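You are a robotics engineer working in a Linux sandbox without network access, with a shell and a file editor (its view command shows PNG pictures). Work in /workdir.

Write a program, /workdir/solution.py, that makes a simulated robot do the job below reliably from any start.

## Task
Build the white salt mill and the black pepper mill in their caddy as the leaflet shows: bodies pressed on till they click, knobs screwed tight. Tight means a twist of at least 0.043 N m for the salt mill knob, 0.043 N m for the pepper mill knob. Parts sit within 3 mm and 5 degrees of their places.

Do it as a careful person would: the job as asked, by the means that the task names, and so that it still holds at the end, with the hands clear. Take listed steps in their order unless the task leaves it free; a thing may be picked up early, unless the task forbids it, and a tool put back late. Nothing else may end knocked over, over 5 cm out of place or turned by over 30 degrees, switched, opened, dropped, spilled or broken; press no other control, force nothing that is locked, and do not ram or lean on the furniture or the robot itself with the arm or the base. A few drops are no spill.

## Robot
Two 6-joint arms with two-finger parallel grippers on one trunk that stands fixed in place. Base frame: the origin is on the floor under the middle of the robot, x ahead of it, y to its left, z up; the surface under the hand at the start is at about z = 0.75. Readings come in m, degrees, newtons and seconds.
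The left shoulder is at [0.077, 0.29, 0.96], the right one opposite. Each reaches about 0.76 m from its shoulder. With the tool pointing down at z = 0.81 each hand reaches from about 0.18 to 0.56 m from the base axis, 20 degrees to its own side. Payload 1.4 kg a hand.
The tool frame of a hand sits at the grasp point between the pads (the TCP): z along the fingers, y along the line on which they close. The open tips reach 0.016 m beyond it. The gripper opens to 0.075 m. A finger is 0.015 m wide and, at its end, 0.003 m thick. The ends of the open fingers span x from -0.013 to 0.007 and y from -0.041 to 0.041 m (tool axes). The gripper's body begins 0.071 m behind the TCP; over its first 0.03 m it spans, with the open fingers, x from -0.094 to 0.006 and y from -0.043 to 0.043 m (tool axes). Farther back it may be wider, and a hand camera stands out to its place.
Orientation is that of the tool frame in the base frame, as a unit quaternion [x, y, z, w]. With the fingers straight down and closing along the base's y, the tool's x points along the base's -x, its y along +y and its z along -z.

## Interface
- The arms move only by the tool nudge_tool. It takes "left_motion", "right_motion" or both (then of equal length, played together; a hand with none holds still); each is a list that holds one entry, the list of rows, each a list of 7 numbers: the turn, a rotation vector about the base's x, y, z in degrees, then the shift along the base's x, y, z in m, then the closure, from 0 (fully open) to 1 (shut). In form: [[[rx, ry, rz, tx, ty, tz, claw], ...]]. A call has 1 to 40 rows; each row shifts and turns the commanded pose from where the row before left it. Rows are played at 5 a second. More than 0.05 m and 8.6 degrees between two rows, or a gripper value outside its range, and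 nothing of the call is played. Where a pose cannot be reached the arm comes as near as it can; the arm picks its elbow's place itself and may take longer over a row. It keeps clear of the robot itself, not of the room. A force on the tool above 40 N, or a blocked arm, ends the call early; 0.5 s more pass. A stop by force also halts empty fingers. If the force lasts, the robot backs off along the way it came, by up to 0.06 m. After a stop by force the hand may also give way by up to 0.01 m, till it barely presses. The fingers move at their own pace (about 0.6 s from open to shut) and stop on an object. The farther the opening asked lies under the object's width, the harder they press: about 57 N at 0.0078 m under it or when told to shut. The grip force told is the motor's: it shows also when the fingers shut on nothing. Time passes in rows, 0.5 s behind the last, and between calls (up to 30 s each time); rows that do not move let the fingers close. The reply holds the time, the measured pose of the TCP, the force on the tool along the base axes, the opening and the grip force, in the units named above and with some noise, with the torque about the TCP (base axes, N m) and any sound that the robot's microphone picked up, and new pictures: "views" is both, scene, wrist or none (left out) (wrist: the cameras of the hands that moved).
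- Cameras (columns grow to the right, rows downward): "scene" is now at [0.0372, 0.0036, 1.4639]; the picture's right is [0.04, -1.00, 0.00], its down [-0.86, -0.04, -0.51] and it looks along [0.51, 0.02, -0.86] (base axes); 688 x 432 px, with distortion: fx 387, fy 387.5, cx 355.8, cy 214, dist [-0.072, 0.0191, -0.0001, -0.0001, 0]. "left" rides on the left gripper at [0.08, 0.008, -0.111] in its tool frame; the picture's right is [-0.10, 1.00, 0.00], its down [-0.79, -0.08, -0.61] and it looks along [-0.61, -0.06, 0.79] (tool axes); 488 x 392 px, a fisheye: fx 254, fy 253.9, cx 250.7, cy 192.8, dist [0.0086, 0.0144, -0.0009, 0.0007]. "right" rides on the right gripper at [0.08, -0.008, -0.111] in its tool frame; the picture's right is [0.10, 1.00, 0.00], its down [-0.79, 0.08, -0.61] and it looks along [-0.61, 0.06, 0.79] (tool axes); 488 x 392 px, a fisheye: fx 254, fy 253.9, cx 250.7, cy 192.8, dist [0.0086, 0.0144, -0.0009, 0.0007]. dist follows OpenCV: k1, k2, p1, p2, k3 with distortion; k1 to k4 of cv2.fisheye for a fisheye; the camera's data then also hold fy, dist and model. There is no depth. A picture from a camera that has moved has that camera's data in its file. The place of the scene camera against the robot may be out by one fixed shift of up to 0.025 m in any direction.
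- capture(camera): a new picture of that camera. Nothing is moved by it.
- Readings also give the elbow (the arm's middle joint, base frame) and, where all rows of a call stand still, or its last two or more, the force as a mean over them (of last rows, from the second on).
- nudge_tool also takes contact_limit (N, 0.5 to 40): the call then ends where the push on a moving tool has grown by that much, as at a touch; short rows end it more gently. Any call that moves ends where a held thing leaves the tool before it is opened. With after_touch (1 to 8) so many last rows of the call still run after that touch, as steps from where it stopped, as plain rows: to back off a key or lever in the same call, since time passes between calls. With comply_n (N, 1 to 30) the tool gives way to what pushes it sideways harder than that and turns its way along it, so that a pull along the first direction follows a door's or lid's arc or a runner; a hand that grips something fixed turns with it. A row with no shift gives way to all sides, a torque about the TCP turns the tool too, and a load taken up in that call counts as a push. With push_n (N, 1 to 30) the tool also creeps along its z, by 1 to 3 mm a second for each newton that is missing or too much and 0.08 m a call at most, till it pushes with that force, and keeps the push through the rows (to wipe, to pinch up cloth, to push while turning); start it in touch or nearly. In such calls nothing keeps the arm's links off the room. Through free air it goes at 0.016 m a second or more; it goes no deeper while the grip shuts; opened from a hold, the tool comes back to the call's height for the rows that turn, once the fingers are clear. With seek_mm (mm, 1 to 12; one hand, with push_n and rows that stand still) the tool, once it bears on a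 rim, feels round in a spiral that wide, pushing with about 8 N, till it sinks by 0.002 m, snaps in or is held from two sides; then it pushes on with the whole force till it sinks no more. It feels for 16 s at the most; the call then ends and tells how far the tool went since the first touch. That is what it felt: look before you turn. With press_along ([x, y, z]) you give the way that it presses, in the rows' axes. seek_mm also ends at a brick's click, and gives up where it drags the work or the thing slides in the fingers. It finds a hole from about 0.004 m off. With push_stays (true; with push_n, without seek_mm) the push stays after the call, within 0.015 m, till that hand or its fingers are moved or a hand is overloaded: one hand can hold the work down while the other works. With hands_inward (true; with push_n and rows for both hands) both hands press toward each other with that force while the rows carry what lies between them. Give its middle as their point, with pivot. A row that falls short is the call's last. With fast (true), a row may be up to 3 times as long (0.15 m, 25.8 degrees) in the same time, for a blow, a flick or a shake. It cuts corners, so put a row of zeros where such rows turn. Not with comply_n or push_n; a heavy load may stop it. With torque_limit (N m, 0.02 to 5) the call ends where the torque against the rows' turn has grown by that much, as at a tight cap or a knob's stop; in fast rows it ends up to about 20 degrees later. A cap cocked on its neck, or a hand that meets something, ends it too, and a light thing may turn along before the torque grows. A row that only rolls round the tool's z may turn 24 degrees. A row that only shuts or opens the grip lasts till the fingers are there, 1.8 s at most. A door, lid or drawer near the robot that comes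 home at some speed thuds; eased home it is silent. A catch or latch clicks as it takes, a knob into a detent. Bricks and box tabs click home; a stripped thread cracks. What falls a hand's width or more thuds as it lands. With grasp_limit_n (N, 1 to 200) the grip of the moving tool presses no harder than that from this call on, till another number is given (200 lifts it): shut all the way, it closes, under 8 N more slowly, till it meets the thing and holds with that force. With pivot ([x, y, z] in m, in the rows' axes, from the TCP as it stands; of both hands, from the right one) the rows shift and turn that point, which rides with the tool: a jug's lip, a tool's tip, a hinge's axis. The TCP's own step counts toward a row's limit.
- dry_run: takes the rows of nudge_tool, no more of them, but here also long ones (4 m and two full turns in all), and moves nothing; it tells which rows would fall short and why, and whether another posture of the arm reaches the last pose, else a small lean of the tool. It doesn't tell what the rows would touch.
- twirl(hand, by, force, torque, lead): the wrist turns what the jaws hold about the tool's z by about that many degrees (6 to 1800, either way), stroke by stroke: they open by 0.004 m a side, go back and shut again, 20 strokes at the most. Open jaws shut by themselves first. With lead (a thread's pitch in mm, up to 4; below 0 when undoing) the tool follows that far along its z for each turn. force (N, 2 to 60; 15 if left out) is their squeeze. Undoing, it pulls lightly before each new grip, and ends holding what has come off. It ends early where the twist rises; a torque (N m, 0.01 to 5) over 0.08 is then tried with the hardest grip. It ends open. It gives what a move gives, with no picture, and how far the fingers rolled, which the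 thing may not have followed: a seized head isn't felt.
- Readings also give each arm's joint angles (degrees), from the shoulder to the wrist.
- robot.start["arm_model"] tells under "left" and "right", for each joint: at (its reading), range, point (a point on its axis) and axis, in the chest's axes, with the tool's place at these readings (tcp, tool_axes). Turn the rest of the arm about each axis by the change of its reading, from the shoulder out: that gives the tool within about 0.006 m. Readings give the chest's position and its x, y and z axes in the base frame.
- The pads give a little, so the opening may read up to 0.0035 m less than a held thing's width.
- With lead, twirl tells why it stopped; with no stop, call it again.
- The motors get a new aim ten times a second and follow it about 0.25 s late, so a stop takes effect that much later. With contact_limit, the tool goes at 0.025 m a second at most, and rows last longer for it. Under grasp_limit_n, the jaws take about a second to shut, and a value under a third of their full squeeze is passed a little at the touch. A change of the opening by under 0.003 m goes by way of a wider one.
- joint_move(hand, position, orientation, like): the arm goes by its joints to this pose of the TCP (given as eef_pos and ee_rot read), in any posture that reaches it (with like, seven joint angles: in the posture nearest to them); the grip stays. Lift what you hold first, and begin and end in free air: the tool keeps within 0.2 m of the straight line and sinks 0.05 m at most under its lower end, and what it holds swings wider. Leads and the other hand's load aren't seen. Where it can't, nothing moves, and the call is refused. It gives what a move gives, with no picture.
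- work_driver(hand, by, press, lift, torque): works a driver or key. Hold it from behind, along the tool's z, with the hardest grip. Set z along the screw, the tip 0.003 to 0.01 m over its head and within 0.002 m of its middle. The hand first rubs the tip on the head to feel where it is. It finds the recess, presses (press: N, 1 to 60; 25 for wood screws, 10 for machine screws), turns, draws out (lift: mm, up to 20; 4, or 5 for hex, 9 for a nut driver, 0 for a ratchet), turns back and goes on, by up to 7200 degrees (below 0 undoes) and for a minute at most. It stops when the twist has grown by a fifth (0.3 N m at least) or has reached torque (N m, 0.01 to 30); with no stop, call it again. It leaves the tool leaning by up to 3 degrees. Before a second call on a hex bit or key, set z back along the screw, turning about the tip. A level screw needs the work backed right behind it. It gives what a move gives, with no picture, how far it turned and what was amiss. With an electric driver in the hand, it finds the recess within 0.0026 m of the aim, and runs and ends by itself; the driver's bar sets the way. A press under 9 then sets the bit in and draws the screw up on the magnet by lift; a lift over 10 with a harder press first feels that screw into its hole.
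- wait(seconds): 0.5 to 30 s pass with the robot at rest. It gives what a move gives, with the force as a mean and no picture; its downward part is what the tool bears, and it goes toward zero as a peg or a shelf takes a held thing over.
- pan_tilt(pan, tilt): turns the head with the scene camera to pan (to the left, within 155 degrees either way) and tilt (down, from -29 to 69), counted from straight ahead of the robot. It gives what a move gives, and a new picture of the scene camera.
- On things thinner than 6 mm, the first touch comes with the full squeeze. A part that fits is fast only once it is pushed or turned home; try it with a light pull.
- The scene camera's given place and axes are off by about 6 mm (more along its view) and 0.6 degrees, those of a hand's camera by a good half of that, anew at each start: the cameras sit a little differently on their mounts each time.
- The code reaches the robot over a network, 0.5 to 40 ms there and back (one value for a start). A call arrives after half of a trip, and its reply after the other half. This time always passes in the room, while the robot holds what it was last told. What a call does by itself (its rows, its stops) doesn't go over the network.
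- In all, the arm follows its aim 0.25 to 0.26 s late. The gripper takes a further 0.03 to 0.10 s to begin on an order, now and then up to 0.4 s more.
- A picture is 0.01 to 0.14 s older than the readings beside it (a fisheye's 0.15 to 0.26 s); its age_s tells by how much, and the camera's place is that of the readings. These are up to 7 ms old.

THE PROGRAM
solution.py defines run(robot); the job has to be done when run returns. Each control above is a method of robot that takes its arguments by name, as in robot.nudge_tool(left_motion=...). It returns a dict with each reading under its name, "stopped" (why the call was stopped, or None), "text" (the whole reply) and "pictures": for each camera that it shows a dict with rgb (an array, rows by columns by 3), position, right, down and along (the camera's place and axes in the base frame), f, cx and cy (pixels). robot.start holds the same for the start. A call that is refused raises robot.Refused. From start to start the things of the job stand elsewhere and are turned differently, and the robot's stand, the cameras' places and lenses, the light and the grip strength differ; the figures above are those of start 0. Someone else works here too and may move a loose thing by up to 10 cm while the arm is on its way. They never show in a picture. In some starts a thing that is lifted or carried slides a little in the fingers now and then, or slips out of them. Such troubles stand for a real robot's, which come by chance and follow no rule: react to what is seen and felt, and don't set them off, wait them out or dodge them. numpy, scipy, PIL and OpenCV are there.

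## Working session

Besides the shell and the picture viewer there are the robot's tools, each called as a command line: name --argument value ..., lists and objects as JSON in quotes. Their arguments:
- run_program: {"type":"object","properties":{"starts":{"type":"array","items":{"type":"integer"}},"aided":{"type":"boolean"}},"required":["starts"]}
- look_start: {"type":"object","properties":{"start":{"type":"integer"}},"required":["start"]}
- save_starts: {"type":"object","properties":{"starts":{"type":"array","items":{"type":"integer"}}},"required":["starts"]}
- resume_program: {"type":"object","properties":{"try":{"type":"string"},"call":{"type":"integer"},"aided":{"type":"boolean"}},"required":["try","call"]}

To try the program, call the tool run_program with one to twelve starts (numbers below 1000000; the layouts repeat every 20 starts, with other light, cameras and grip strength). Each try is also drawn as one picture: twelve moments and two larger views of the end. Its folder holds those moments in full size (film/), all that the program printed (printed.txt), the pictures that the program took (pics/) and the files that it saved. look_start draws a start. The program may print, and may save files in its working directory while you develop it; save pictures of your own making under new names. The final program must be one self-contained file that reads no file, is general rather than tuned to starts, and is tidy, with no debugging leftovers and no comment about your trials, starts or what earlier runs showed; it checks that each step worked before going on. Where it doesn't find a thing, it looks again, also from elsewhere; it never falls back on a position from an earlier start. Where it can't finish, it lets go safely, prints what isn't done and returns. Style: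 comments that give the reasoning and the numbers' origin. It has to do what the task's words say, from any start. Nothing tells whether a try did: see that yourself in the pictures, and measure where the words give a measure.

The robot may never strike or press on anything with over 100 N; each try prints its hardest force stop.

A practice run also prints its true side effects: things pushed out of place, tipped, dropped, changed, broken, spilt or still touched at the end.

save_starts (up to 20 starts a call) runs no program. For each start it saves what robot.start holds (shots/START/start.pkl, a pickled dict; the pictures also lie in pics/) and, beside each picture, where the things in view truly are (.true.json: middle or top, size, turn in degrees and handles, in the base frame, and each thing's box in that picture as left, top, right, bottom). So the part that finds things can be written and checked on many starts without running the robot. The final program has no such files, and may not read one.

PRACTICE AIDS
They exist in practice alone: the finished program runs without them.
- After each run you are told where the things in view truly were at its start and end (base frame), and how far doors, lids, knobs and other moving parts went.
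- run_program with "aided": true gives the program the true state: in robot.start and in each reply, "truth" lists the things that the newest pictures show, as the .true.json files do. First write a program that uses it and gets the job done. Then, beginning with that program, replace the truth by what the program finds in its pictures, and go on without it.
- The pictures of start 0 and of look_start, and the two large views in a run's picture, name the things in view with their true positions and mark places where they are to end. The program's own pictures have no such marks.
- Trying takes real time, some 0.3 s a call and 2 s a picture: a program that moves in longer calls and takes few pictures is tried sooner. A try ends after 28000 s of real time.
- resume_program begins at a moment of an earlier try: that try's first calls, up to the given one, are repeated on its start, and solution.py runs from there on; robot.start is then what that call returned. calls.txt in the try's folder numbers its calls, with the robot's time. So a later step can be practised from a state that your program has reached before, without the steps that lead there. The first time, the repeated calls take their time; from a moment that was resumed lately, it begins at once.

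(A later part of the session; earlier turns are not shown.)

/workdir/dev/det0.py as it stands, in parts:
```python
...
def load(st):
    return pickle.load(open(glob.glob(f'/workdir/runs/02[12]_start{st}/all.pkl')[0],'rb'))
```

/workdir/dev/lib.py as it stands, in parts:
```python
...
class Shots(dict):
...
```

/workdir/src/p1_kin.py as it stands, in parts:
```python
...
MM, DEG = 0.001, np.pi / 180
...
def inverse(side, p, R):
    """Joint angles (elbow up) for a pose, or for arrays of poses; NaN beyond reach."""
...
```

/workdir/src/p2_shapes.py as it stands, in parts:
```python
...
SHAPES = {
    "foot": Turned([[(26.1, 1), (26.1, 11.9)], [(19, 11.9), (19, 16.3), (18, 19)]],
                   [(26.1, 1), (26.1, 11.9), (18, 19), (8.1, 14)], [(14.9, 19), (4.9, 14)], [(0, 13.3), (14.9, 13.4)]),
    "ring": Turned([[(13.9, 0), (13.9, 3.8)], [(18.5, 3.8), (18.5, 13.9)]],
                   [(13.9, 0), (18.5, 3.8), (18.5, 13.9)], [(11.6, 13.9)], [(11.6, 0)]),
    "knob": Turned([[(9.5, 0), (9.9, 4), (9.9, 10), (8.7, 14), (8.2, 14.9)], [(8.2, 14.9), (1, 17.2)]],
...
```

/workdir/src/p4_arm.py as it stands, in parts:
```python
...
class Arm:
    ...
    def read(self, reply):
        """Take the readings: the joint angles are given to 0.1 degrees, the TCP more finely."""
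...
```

View /workdir/tmp/a.png

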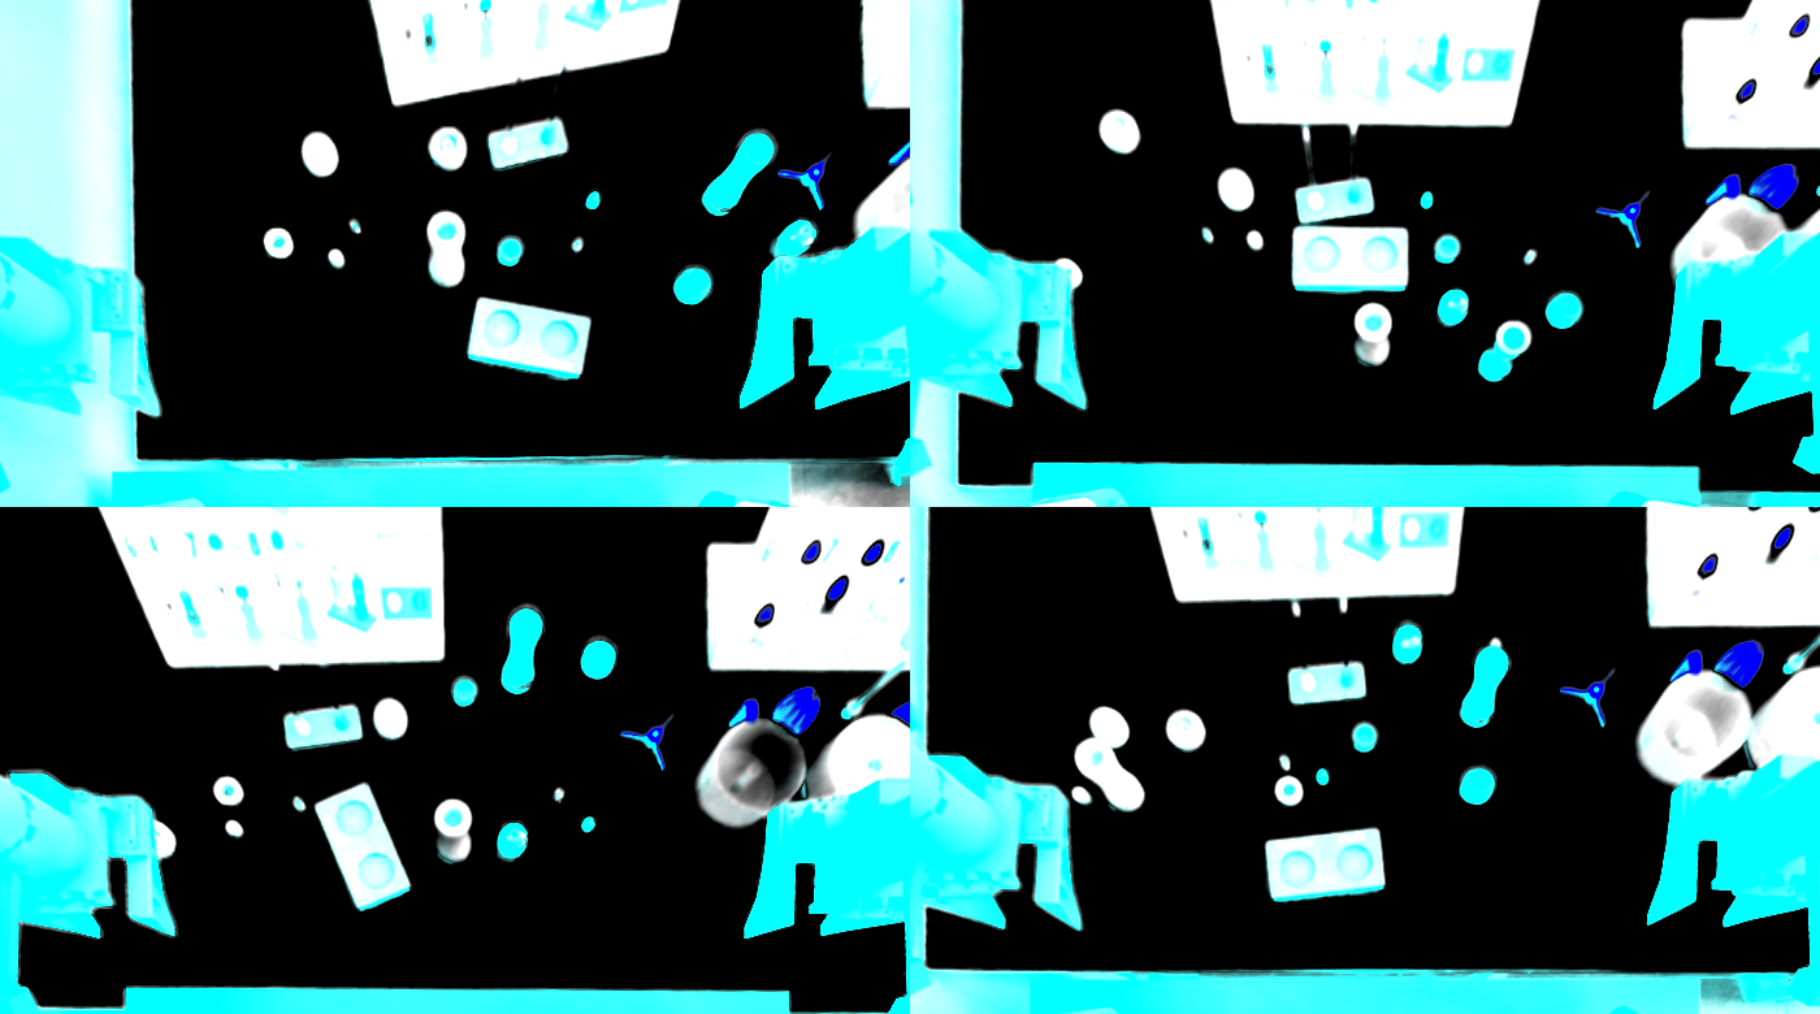

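```bash
cd /workdir && export OMP_NUM_THREADS=1 && cat > tmp/t.py <<'E'
exec(open('/workdir/dev/lib.py').read())
np.set_printoptions(precision=1)
for d in sorted(glob.glob('runs/020_start*'))+sorted(glob.glob('runs/019_start*')):
    S=Shots(os.path.basename(d));last=None
    for c,sh in S.items():
        n=sh['held']
        if not n or n not in sh['truth'] or sh['truth'][n]['call']!=c:
            if not n: last=None
            continue
        p,A=sh['tool'];u=sh['truth'][n];P,R=sh['things'][n];h=SHAPES[n.split()[-1]].height
        x=(u['centre']-p)@A*1000;e=(P+R[:,2]*h/2-u['centre'])*1000
        if last and last[0]==n and (np.linalg.norm(x-last[1])>3.2 or abs(u['tilt']-last[3])>5): print(d[5:],n,last[2],c,'d',(x-last[1]),'world',A@(x-last[1]),'tilt',last[3],u['tilt'],'err',e,'sup %.2f'%sh['sup'].get(n,-1))
        last=(n,x,c,u['tilt'])
E
python3 tmp/t.py | head -50
```

```text
020_start2 pepper foot 29 30 d [0.9 1.3 4.4] world [-1.6  0.1 -4.3] tilt 0 0 err [0.8 0.  3.8] sup 0.68
020_start2 pepper foot 30 35 d [-0.2 -0.7 -4. ] world [ 0.8 -0.2  4. ] tilt 0 1 err [ 0.1  0.3 -0.2] sup 0.67
020_start7 salt foot 18 19 d [1.5 0.7 3.5] world [-0.3  1.1 -3.7] tilt 0 1 err [-0.3 -1.   3.3] sup 0.86
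020_start7 salt foot 19 24 d [-1.9 -0.3 -3.3] world [ 0.9 -1.   3.6] tilt 1 0 err [-1.2 -0.  -0.2] sup 0.85
020_start7 salt spring 120 121 d [-245.2   -5.5   95.4] world [  56.2  180.6 -183. ] tilt 0 0 err [ -56.6 -180.4  181.7] sup -1.00
020_start7 salt spring 121 122 d [  6.3  15.3 -17.4] world [-14.9   5.1  18.1] tilt 0 0 err [ -44.2 -184.5  163.9] sup -1.00
020_start7 salt spring 122 127 d [  9.3 -11.7 -13.3] world [10.5 -6.2 15.9] tilt 0 0 err [ -47.  -181.8  145.9] sup -1.00
020_start7 salt spring 127 129 d [ -2.9  16.1 -21.1] world [-13.2  15.4  17.4] tilt 0 0 err [ -42.2 -189.   135.4] sup -1.00
020_start7 salt spring 129 131 d [ 25.1  -8.7 -37. ] world [  5.6 -10.6  43.9] tilt 0 0 err [ -45.1 -183.3   85.2] sup -1.00
020_start7 salt spring 131 133 d [ 13.2  -3.  -32.5] world [ 2.5 -0.  35.1] tilt 0 0 err [ -47.2 -182.9   51.1] sup -1.00
020_start8 salt foot 18 19 d [-0.1  4.4 -1.2] world [2.6 3.6 1. ] tilt 0 1 err [-2.  -0.5 -0.1] sup 0.51
020_start9 pepper body 244 246 d [ 4.   0.7 -1.1] world [-3.1 -2.9 -0.4] tilt 1 3 err [-0.5  0.7 19.4] sup 0.23
020_start9 pepper body 330 331 d [-2.  -1.  -2.5] world [1.6 0.4 2.9] tilt 1 1 err [-1.8 -0.5  0.1] sup 0.65
```

```bash
cd /workdir && awk '/fit\(pepper body/{f=1} f{print; n++} n>26{exit}' runs/020_start9/log.txt | cut -c1-230; grep -n "no clear way" -B14 runs/020_start7/log.txt | cut -c1-230 | head -40
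```

```text
fit(pepper body) [233 t561]
take(right pepper body) [233 t561]
surround right pepper body lean 20 yaw -8 [233]
rest(left) [233 t561]
 look 235 r [ 0.6  1.2 -0.9] [0.1 0.  0.2] lag0.3 w67.8 cpu0.4 pbo:79 | pepper body err [-1.  -0.1  0. ] tilt 0/0.0
 look 236 r [0.5 0.5 0.1] [ 0.1 -0.   0. ] lag0.7 w67.8 cpu0.2 pbo:79 | pepper body err [-1.  -0.1  0. ] tilt 0/0.0
  steer 2 [ 0.9  0.6 -0.4] [-0.1  0.5  0.4]
 look 240 r [-0.1 -0.  -0.1] [-0.  0.  0.] lag0.3 w45.1 cpu0.4 pbo:30 | pepper body err [-2.6  1.7 19.4] tilt 1/1.1 inhand [16.2 -1.1 56.2]
carry(right) [240 t578]
 look 241 r [-0.2 -0.   0.7] [-0.  -0.1  0.1] lag0.5 w45.1 cpu0.7 pbo:28 | pepper body err [-3.  -1.1 19.2] tilt 1/0.5 inhand [16.3 -1.6 56. ] rel [  1.   -1.  131.5]
  steer 2 [-0.4 -0.6  1.4] [-0.2  0.6  0.8]
 look 244 r [ 0.1  0.4 -0.2] [ 0. -0.  0.] lag0.5 w44.9 cpu0.8 pbo:30 | pepper body err [-3.3 -1.9 19.2] tilt 1/0.2 inhand [15.5 -1.5 56.1] rel [ 2.   1.  65.5]
enter(right) [244 t588]
 look 246 r [-0.   0.1  0.1] [-0.  0. -0.] lag1.3 w45.2 cpu0.6 pbo:22 | pepper body err [-0.5  0.7 19.4] tilt 3/1.0 inhand [19.6 -0.8 55. ] rel [ 2.   2.  28.5]
  steer 4 [2.6 2.3 1.4] [-0.2  0.7 -1.1]
nod(right) [250 t597]
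 look 251 r [-0.6  0.6  0.6] [-0.   0.   0.1] lag1.3 w45.2 cpu0.6 pbo:23 | pepper body err [ 0.1  1.6 19.5] tilt 6/1.0 inhand [20.  -1.1 54.8] rel [ 3.   3.  13.5]
nod(right) [251 t599]
 look 252 r [-0.5 -0.2 -1. ] [-0.1  0.2 -0. ] lag0.1 w45.2 cpu0.7 pri:31 pbo:22 | pepper body err [ 0.   1.4 20.3] tilt 6/1.0 inhand [20.1 -1.1 55.7] rel [ 3.   3.  14.5]
  steer 4 [2.1 3.4 0.1] [-0.8  0.7  0.4]
nod(right) [256 t605]
 look 257 r [-0.2  0.7  0.6] [ 0.1 -0.1  0. ] lag1.2 w45.2 cpu0.7 pbo:22 | pepper body err [ 0.1  1.9 19.4] tilt 6/1.1 inhand [20.1 -1.2 54.7] rel [ 3.   3.  13.5]
nod(right) [257 t607]
 look 258 r [-0.2 -0.2 -0.8] [-0.1  0.1 -0. ] lag0.2 w45.2 cpu0.8 pbo:22 | pepper body err [-0.1  1.6 19.7] tilt 6/1.1 inhand [19.9 -1.1 55.1] rel [ 3.   3.  15.5]
  steer 4 [3.1 2.7 1.1] [-1.2  0.8  2.1]
nod(right) [262 t613]
 look 263 r [0.1 0.4 0.5] [ 0.1 -0.1  0. ] lag1.3 w45.2 cpu0.7 pbo:22 | pepper body err [ 0.5  1.8 19.4] tilt 6/1.5 inhand [20.2 -0.7 54.8] rel [ 2.   3.  13.5]
203-leave(right) [155 t372]
204-let_go(right) [155 t372]
205- look 158 r [ 0.1 -0.   0.3] [-0. -0. -0.] lag1.8 w24.3 cpu0.8 ssh:29 psp:81 | pepper spring err [-0.7  0.7  0.4] tilt 0/0.0 rel [ 0.  -1.  28.5]
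206- done fit cpu 10
207-MARK fit 158 378.9
208-fit(salt body) [158 t379]
209-take(left salt body) [158 t379]
210-surround left salt body lean 25 yaw -15 [158]
211-rest(right) [158 t379]
212- look 161 l [ 0.1  0.4 -0.5] [0.1 0.  0. ] lag2.5 w67.5 cpu0.4 sbo:72 | salt body err [-0.8 -0.2  0. ] tilt 0/0.0
213- look 163 l [-0.1 -0.1 -0.9] [ 0.   0.1 -0.1] lag2.3 w67.5 cpu0.4 sbo:70 | salt body err [-0.8 -0.2  0. ] tilt 0/0.0
214-  steer 3 [ 1.7 -0.6  3.5] [-0.3  1.4 -0.7]
215- look 169 l [-0.5  1.1 -0.4] [ 0.1  0.1 -0. ] lag3.8 w46.0 cpu0.3 sbo:68 | salt body err [-0.  -0.9 -0.1] tilt 1/1.3 inhand [13.8  1.2 41.9]
216-carry(left) [169 t406]
217:SETBACK 169 no clear way for the left hand
--
223-Traceback (most recent call last):
224-  File "solution.py", line 1477, in attempt
225-    return step(*arguments)
226-  File "solution.py", line 1509, in f
227-    r=getattr(super(Lab,s),name)(*a,**k)
228-  File "solution.py", line 1460, in fit
229-    self.carry(arm, self.axis(thing.mill, PARTS[thing.kind].high))
230-    ~~~~~~~~~~^^^^^^^^^^^^^^^^^^^^^^^^^^^^^^^^^^^^^^^^^^^^^^^^^^^^
231-  File "solution.py", line 1509, in f
232-    r=getattr(super(Lab,s),name)(*a,**k)
233-  File "solution.py", line 1251, in carry
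234-    self.look(arm, self.way_to(arm, *self.upright(arm, p, self.heading)))
235-                   ~~~~~~~~~~~^^^^^^^^^^^^^^^^^^^^^^^^^^^^^^^^^^^^^^^^^^
236-  File "solution.py", line 1085, in way_to
237:    raise Setback(f"no clear way for the {arm.name} hand")
238:<run_path>.Setback: no clear way for the left hand
```

```bash
cd /workdir && export OMP_NUM_THREADS=1 && cat > tmp/t.py <<'E'
exec(open('/workdir/dev/lib.py').read())
np.set_printoptions(precision=1)
L=pickle.load(open('runs/020_start7/log.pkl','rb'));S=Shots('020_start7')
for c in range(159,170):
    r=L[c];p=np.array(r['left_eef_pos']);R=Rotation.from_quat(r['left_ee_rot']).as_matrix()
    print(c,inverse(1,p,R)/DEG,p*1000,r['left_force'],len(r['args'].get('left_motion',[[]])[0]),'true',inverse(1,*S[c]['tool'])/DEG if c in S else '')
E
python3 tmp/t.py; sed -n 218,222p runs/020_start7/log.txt | cut -c1-200; grep -h "look" runs/020_start*/log.txt | grep -o "lag[0-9.]*" | sort | uniq -c | awk '{print $2":"$1}' | tr '\n' ' '
```

```text
159 [  8.4 -19.2  23.6  -5.2   1.6  -8.3] [ 198.7  331.8 1009.8] [1.5, 0.7, 0.3] 0 true 
160 [-12.9  60.  -52.7 -34.2  -0.2  -2. ] [614.4 174.3 886.2] [-0.7, -0.1, 0.0] 16 true 
161 [-12.9  60.  -52.6 -34.2  -0.2  -2. ] [614.4 174.2 886.1] [-1.2, 1.1, 0.5] 4 true [-11.8  62.6 -57.1 -30.2  -2.2  -3. ]
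162 [-13.3  58.7 -42.8 -43.    0.3  -1.3] [613.1 170.9 853.3] [2.5, -1.0, 0.1] 8 true 
163 [-13.3  58.8 -42.8 -43.    0.3  -1.3] [613.1 170.8 853.4] [2.2, -0.7, 0.3] 4 true [-12.3  60.7 -45.7 -40.   -1.9  -2.5]
164 [-13.1  60.1 -43.5 -43.1   0.2  -1.7] [614.2 172.6 844.3] [-0.4, 0.3, 0.3] 2 true 
165 [-13.   60.9 -44.2 -41.9   0.1  -1.5] [610.9 174.2 839.4] [-3.8, 0.4, -0.8] 2 true 
166 [-13.   61.7 -46.  -41.3   0.1  -1.8] [614.8 173.8 841. ] [5.2, -0.7, 0.8] 2 true 
167 [-12.8  61.5 -46.4 -40.3  -0.7  -2.2] [612.8 174.3 844. ] [2.2, -0.7, 0.5] 4 true 
168 [-12.7  64.2 -60.4 -27.9  -1.4  -2.6] [610.  174.3 881.1] [-4.1, 0.0, -0.8] 8 true 
169 [-12.7  64.3 -60.5 -27.9  -1.4  -2.6] [610.1 174.4 881.1] [-4.5, 1.1, -1.1] 4 true [-12.   68.6 -68.2 -22.2  -3.4  -3.8]
back_off() [169 t406]
   MOVED salt spring 169 170 [517. 185. 758.] [510. 168. 758.] tilt 0 0
   MOVED salt body 170 171 [570. 243. 775.] [578. 263. 775.] tilt 91 91
 look 172 l [-0.3  0.3 -0.1] [0.  0.1 0. ] lag4.0 w75.1 cpu0.6 sbo:24 | salt body err [ 31.1 -87.9  57.3] tilt 91/1.2
rest(left) [172 t410]
lag:153 lag0.0:64 lag0.1:248 lag0.2:278 lag0.3:258 lag0.4:256 lag0.5:198 lag0.6:157 lag0.7:111 lag0.8:89 lag0.9:57 lag1.0:40 lag1.1:23 lag1.2:13 lag1.3:11 lag1.4:1 lag1.5:2 lag1.6:1 lag1.7:2 lag1.8:4 lag2.0:1 lag2.3:1 lag2.4:1 lag2.5:3 lag2.9:1 lag3.8:1 lag4.0:1 
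```

```bash
cd /workdir && for s in 0 1 5; do echo "== $s"; grep -E "twist|^strokes|^tighten|yaws" runs/020_start$s/log.txt | awk '/^tighten/{f=1} f' | cut -c1-135 | sed 's/holder M.*//; s/body.*//' | awk '/yaws/{y=$3" "$7" "$11; next} {print $0, "| before:", y}' ; done
```

```text
== 0
== 1
tighten(salt) [467 t1221] | before: 
strokes right lean 25 first 15 sweep 52 | before: 
 twist open M [0. 0. 4.] F [-1.5 -1.7 -0.6] lag [ 0.3  0.6 -0.4  0.3 -0.4 -0.4] w29.4 g0.1  | before: 
 twist 4 M [ 4. -4.  6.] F [-2.1 -2.4 -0.2] lag [ 0.1  0.8 -0.7  1.3 -0.7 -0.7] w19.3 g3.7  | before: -157 -19? 147
 twist 4 M [ 3. -2. 10.] F [-1.6 -1.7 -0.1] lag [-0.   0.9 -0.8  1.3 -0.7 -0.6] w19.4 g3.3  | before: -173 -19? 147
 twist 4 M [12. -4.  5.] F [-2.4 -2.7 -0.2] lag [ 0.2  0.5 -0.4  0.9 -1.1 -0.6] w18.9 g3.1  | before: -177 -19? 147
 twist 6 M [ 7. -2.  8.] F [-2.3 -2.1 -0.5] lag [ 0.   0.7 -0.6  1.  -1.  -0.8] w19.2 g4.7  | before: -179 -19? 147
 twist 8 M [ 9. -3.  7.] F [-2.4 -2.4 -0.1] lag [ 0.1  0.6 -0.4  0.8 -1.1 -0.4] w18.9 g5.2  | before: -179 -19? 147
 twist 8 M [ 9. -4.  9.] F [-2.3 -2.6 -0.2] lag [ 0.   0.6 -0.4  0.8 -0.8 -0.4] w19.2 g4.7  | before: -179 -19? 147
 twist open M [ 7. -3.  3.] F [-1.9 -2.3 -1.1] lag [ 0.1  0.3 -0.2  0.4 -0.4 -0.2] w29.1 g0.1  | before: -179 -19? 147
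tighten(pepper) [510 t1334] | before: -179 -19? 147
strokes right lean 20 first 38 sweep 45 | before: -179 -19? 147
 twist open M [4. 6. 5.] F [-0.9 -0.5 -0.7] lag [-0.1  0.5 -0.6  0.6 -0.8 -0.8] w29.5 g0.0  | before: -179 -19? 147
 twist 4 M [ 8. -5.  4.] F [-0.6 -2.2  0. ] lag [ 0.   0.4 -0.3  0.4 -0.5 -0.6] w19.4 g3.9  | before: 84 -44 -135
 twist 4 M [ 6. -1.  7.] F [-0.7 -2.4 -0. ] lag [ 0.3  0.7 -0.3  0.7 -0.2 -0.8] w19.8 g5.7  | before: 65 -49 -134
 twist 6 M [6. 3. 8.] F [-0.7 -2.6  0.1] lag [ 0.3  0.6 -0.4  0.7 -0.4 -0.7] w19.6 g6.1  | before: 63 -46 -134
 twist 8 M [ 5. -4. 13.] F [-1.4 -3.3 -0.1] lag [ 0.3  0.7 -0.3  0.6 -0.3 -0.8] w19.5 g9.8  | before: 60 -44 -134
 twist 12 M [11. -5. 10.] F [-0.8 -2.3  0.1] lag [ 0.4  0.7 -0.6  0.8 -0.9 -1.5] w19.5 g11.7  | before: 60 -44 -134
 twist 20 M [ 5. -1. 18.] F [-1.1 -3.1  0.2] lag [ 0.3  0.8 -0.5  0.9 -0.4 -1.2] w19.0 g17.5  | before: 60 -44 -134
 twist 30 M [ 6.  1. 22.] F [-1.8 -2.8  0. ] lag [ 0.   0.8 -0.9  0.8 -1.1 -1.6] w18.6 g25.7  | before: 61 -43 -134
 twist 45 M [ 3. -1. 31.] F [-1.6 -2.5 -0. ] lag [ 0.1  0.7 -0.7  0.6 -1.2 -2.3] w18.5 g37.8  | before: 61 -43 -132
 twist 60 M [ 9.  2. 29.] F [-0.9 -2.5 -0.1] lag [-0.   0.7 -0.5  0.4 -0.9 -2.2] w18.3 g58.4  | before: 61 -43 -133
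 twist open M [6. 1. 2.] F [-0.9 -1.5 -0.4] lag [ 0.1  0.3 -0.5  0.4 -0.4 -0.2] w28.2 g0.1  | before: 61 -43 -133
== 5
tighten(salt) [540 t1529] | before: 
strokes right lean 20 first 38 sweep 60 | before: 
 twist open M [ 2. -1.  1.] F [-3.5 -2.7 -1.3] lag [ 0.2  0.6 -0.2  0.1 -0.4 -0.2] w29.9 g0.1  | before: 
 twist 4 M [ 5. -2.  5.] F [-3.  -2.5  0.3] lag [ 0.3  0.9 -0.7  0.7 -0.6 -0.8] w19.7 g3.8  | before: 47 -66? 37
 twist 4 M [ 5. -3. 14.] F [-3.4 -3.1  0.1] lag [ 0.2  1.1 -1.   1.  -0.5 -0.9] w19.3 g5.4  | before: 26 -66? 37
 twist 4 M [ 6. -5.  8.] F [-3.1 -2.5  0.1] lag [ 0.3  0.9 -0.6  0.7 -0.4 -0.9] w19.5 g3.3  | before: 26 -66? 37
 twist 6 M [ 8. -6.  9.] F [-4.1 -3.8  0.1] lag [ 0.2  0.9 -0.6  0.7 -0.4 -1.1] w19.1 g5.6  | before: 26 -66? 37
 twist 8 M [10. -1. 15.] F [-3.4 -3.   0.1] lag [ 0.3  0.8 -0.4  0.6 -0.4 -1. ] w19.1 g7.5  | before: 25 -66? 37
 twist 8 M [ 7. -5. 14.] F [-3.7 -3.4 -0.1] lag [ 0.2  0.9 -0.7  0.7 -0.5 -1. ] w18.9 g7.2  | before: 25 -66? 37
 twist open M [3. 2. 4.] F [-3.7 -2.9 -0.9] lag [ 0.2  0.9 -0.8  0.4 -0.5 -0.3] w29.2 g0.0  | before: 26 -66? 37
tighten(pepper) [592 t1645] | before: 26 -66? 37
strokes right lean 30 first 38 sweep 60 | before: 26 -66? 37
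 twist open M [-1.  0.  5.] F [-5.  -3.7 -1.4] lag [ 0.3  1.2 -1.1  0.7 -0.7 -0.5] w29.2 g0.1  | before: 26 -66? 37
 twist 4 M [ 2. -3. 10.] F [-3.9 -3.4  0.1] lag [ 0.4  0.9 -0.6  1.1 -0.2 -0.6] w19.3 g3.4  | before: 143 148 70
 twist 4 M [ 4. -2.  9.] F [-5.2 -4.3 -0.5] lag [ 0.4  1.  -0.6  1.  -0.1 -0.6] w19.0 g3.0  | before: 120 147 70
 twist 6 M [ 5. -6.  8.] F [-4.  -3.7  0.1] lag [ 0.4  1.  -1.1  1.4 -0.2 -0.8] w19.2 g4.2  | before: 120 147 70
 twist 8 M [5. 0. 8.] F [-5.2 -4.2  0.1] lag [ 0.3  1.6 -1.7  1.6 -0.  -0.6] w19.2 g7.5  | before: 120 147 69
 twist 12 M [2. 1. 8.] F [-4.4 -3.6 -0. ] lag [ 0.4  1.  -0.8  1.1 -0.1 -0.8] w19.2 g9.0  | before: 120 147 69
 twist 20 M [ 1.  4. 14.] F [-4.3 -3.5  0.3] lag [ 0.2  1.2 -0.9  0.6 -0.2 -1.1] w18.8 g18.3  | before: 120 147 69
 twist 30 M [13.  2. 24.] F [-3.5 -4.1  0.1] lag [ 0.5  0.8 -0.6  1.4  0.1 -1.4] w18.4 g30.3  | before: 120 147 69
 twist 45 M [ 7. -6. 29.] F [-4.5 -4.7  0.1] lag [ 0.4  0.8 -0.5  1.3 -0.  -2. ] w18.1 g39.0  | before: 121 148 69
 twist 60 M [-3.  1. -6.] F [-3.6 -2.6 -0.1] lag [ 0.1  1.1 -0.5  0.4 -0.2 -0.5] w19.1 g50.8  | before: 119 146 69
 twist open M [ 0. -1.  5.] F [-4.4 -2.7 -1.1] lag [ 0.3  1.1 -1.1  0.8 -0.5 -0.4] w28.9 g0.1  | before: 60 81 69
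```

```bash
cd /workdir && grep -n "look" runs/020_start7/log.txt | awk '{for(i=1;i<=NF;i++) if($i ~ /^lag/) printf "%s%s:%s ", $3,$4,substr($i,4)}' | tr ' ' '\n' | awk -F'[lr]' '$1>105' | tr '\n' ' '; echo; grep -h ">>" runs/020_start*/log.txt | grep -v heard | cut -c1-330 | sed 's/>> [0-9]*//' | sort | uniq -c | sort -rn | head -8; grep -l joint_move dev/*.py; python3 - <<'E'
import pickle
L=pickle.load(open('/workdir/runs/020_start7/log.pkl','rb'));r=L[121];print(r['text'][:700]);print(len(r['args']['left_motion'][0]),r['time']-L[120]['time'])
E
```

```text
106r:0.5 107r:0.7 108r:0.1 110r:-0.2 112r:0.4 114l:0.2 115l:0.1 120l:-0.0 121l:-0.2 122l:0.8 127l:0.9 129l:1.8 131l:1.3 133l:2.4 135l:0.6 137r:0.7 138r:0.7 142r:0.8 144r:2.0 146r:1.8 151r:0.3 153r:1.3 154r:1.1 155r:1.0 158r:1.8 161l:2.5 163l:2.3 169l:3.8 172l:4.0 
time: 295.7
left_eef_pos: [0.4623, 0.0024, 0.9546]
left_ee_rot: [-0.594, 0.782, -0.128, -0.138]
left_force: [3.7, -1.3, 0.1]
left_moment: [0.01, 0.01, 0.0]
left_grip_width: 0.0011
left_grasp_force: 0.2
left_joint angles: [25.0, 45.7, 0.0, 53.1, 75.3, 69.0, 100.5]
left_elbow: [0.2489, 0.2137, 1.1413]
right_eef_pos: [0.1976, -0.3294, 0.9978]
right_ee_rot: [-0.013, 1.0, 0.003, -0.003]
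right_force: [-0.7, 1.0, -0.5]
right_moment: [0.0, -0.04, -0.02]
right_grip_width: 0.0478
right_grasp_force: 0.0
right_joint angles: [-9.0, -18.7, 0.0, 116.2, 83.0, 89.8, -10.5]
right_elbow: [-0.003, -0.2894, 1.2106]
left joints allow a turn about the tool's z of: [40.0, -10.0]
chest position: [-0.0001, 0.0003, 0.
10 3.099999999999966
```

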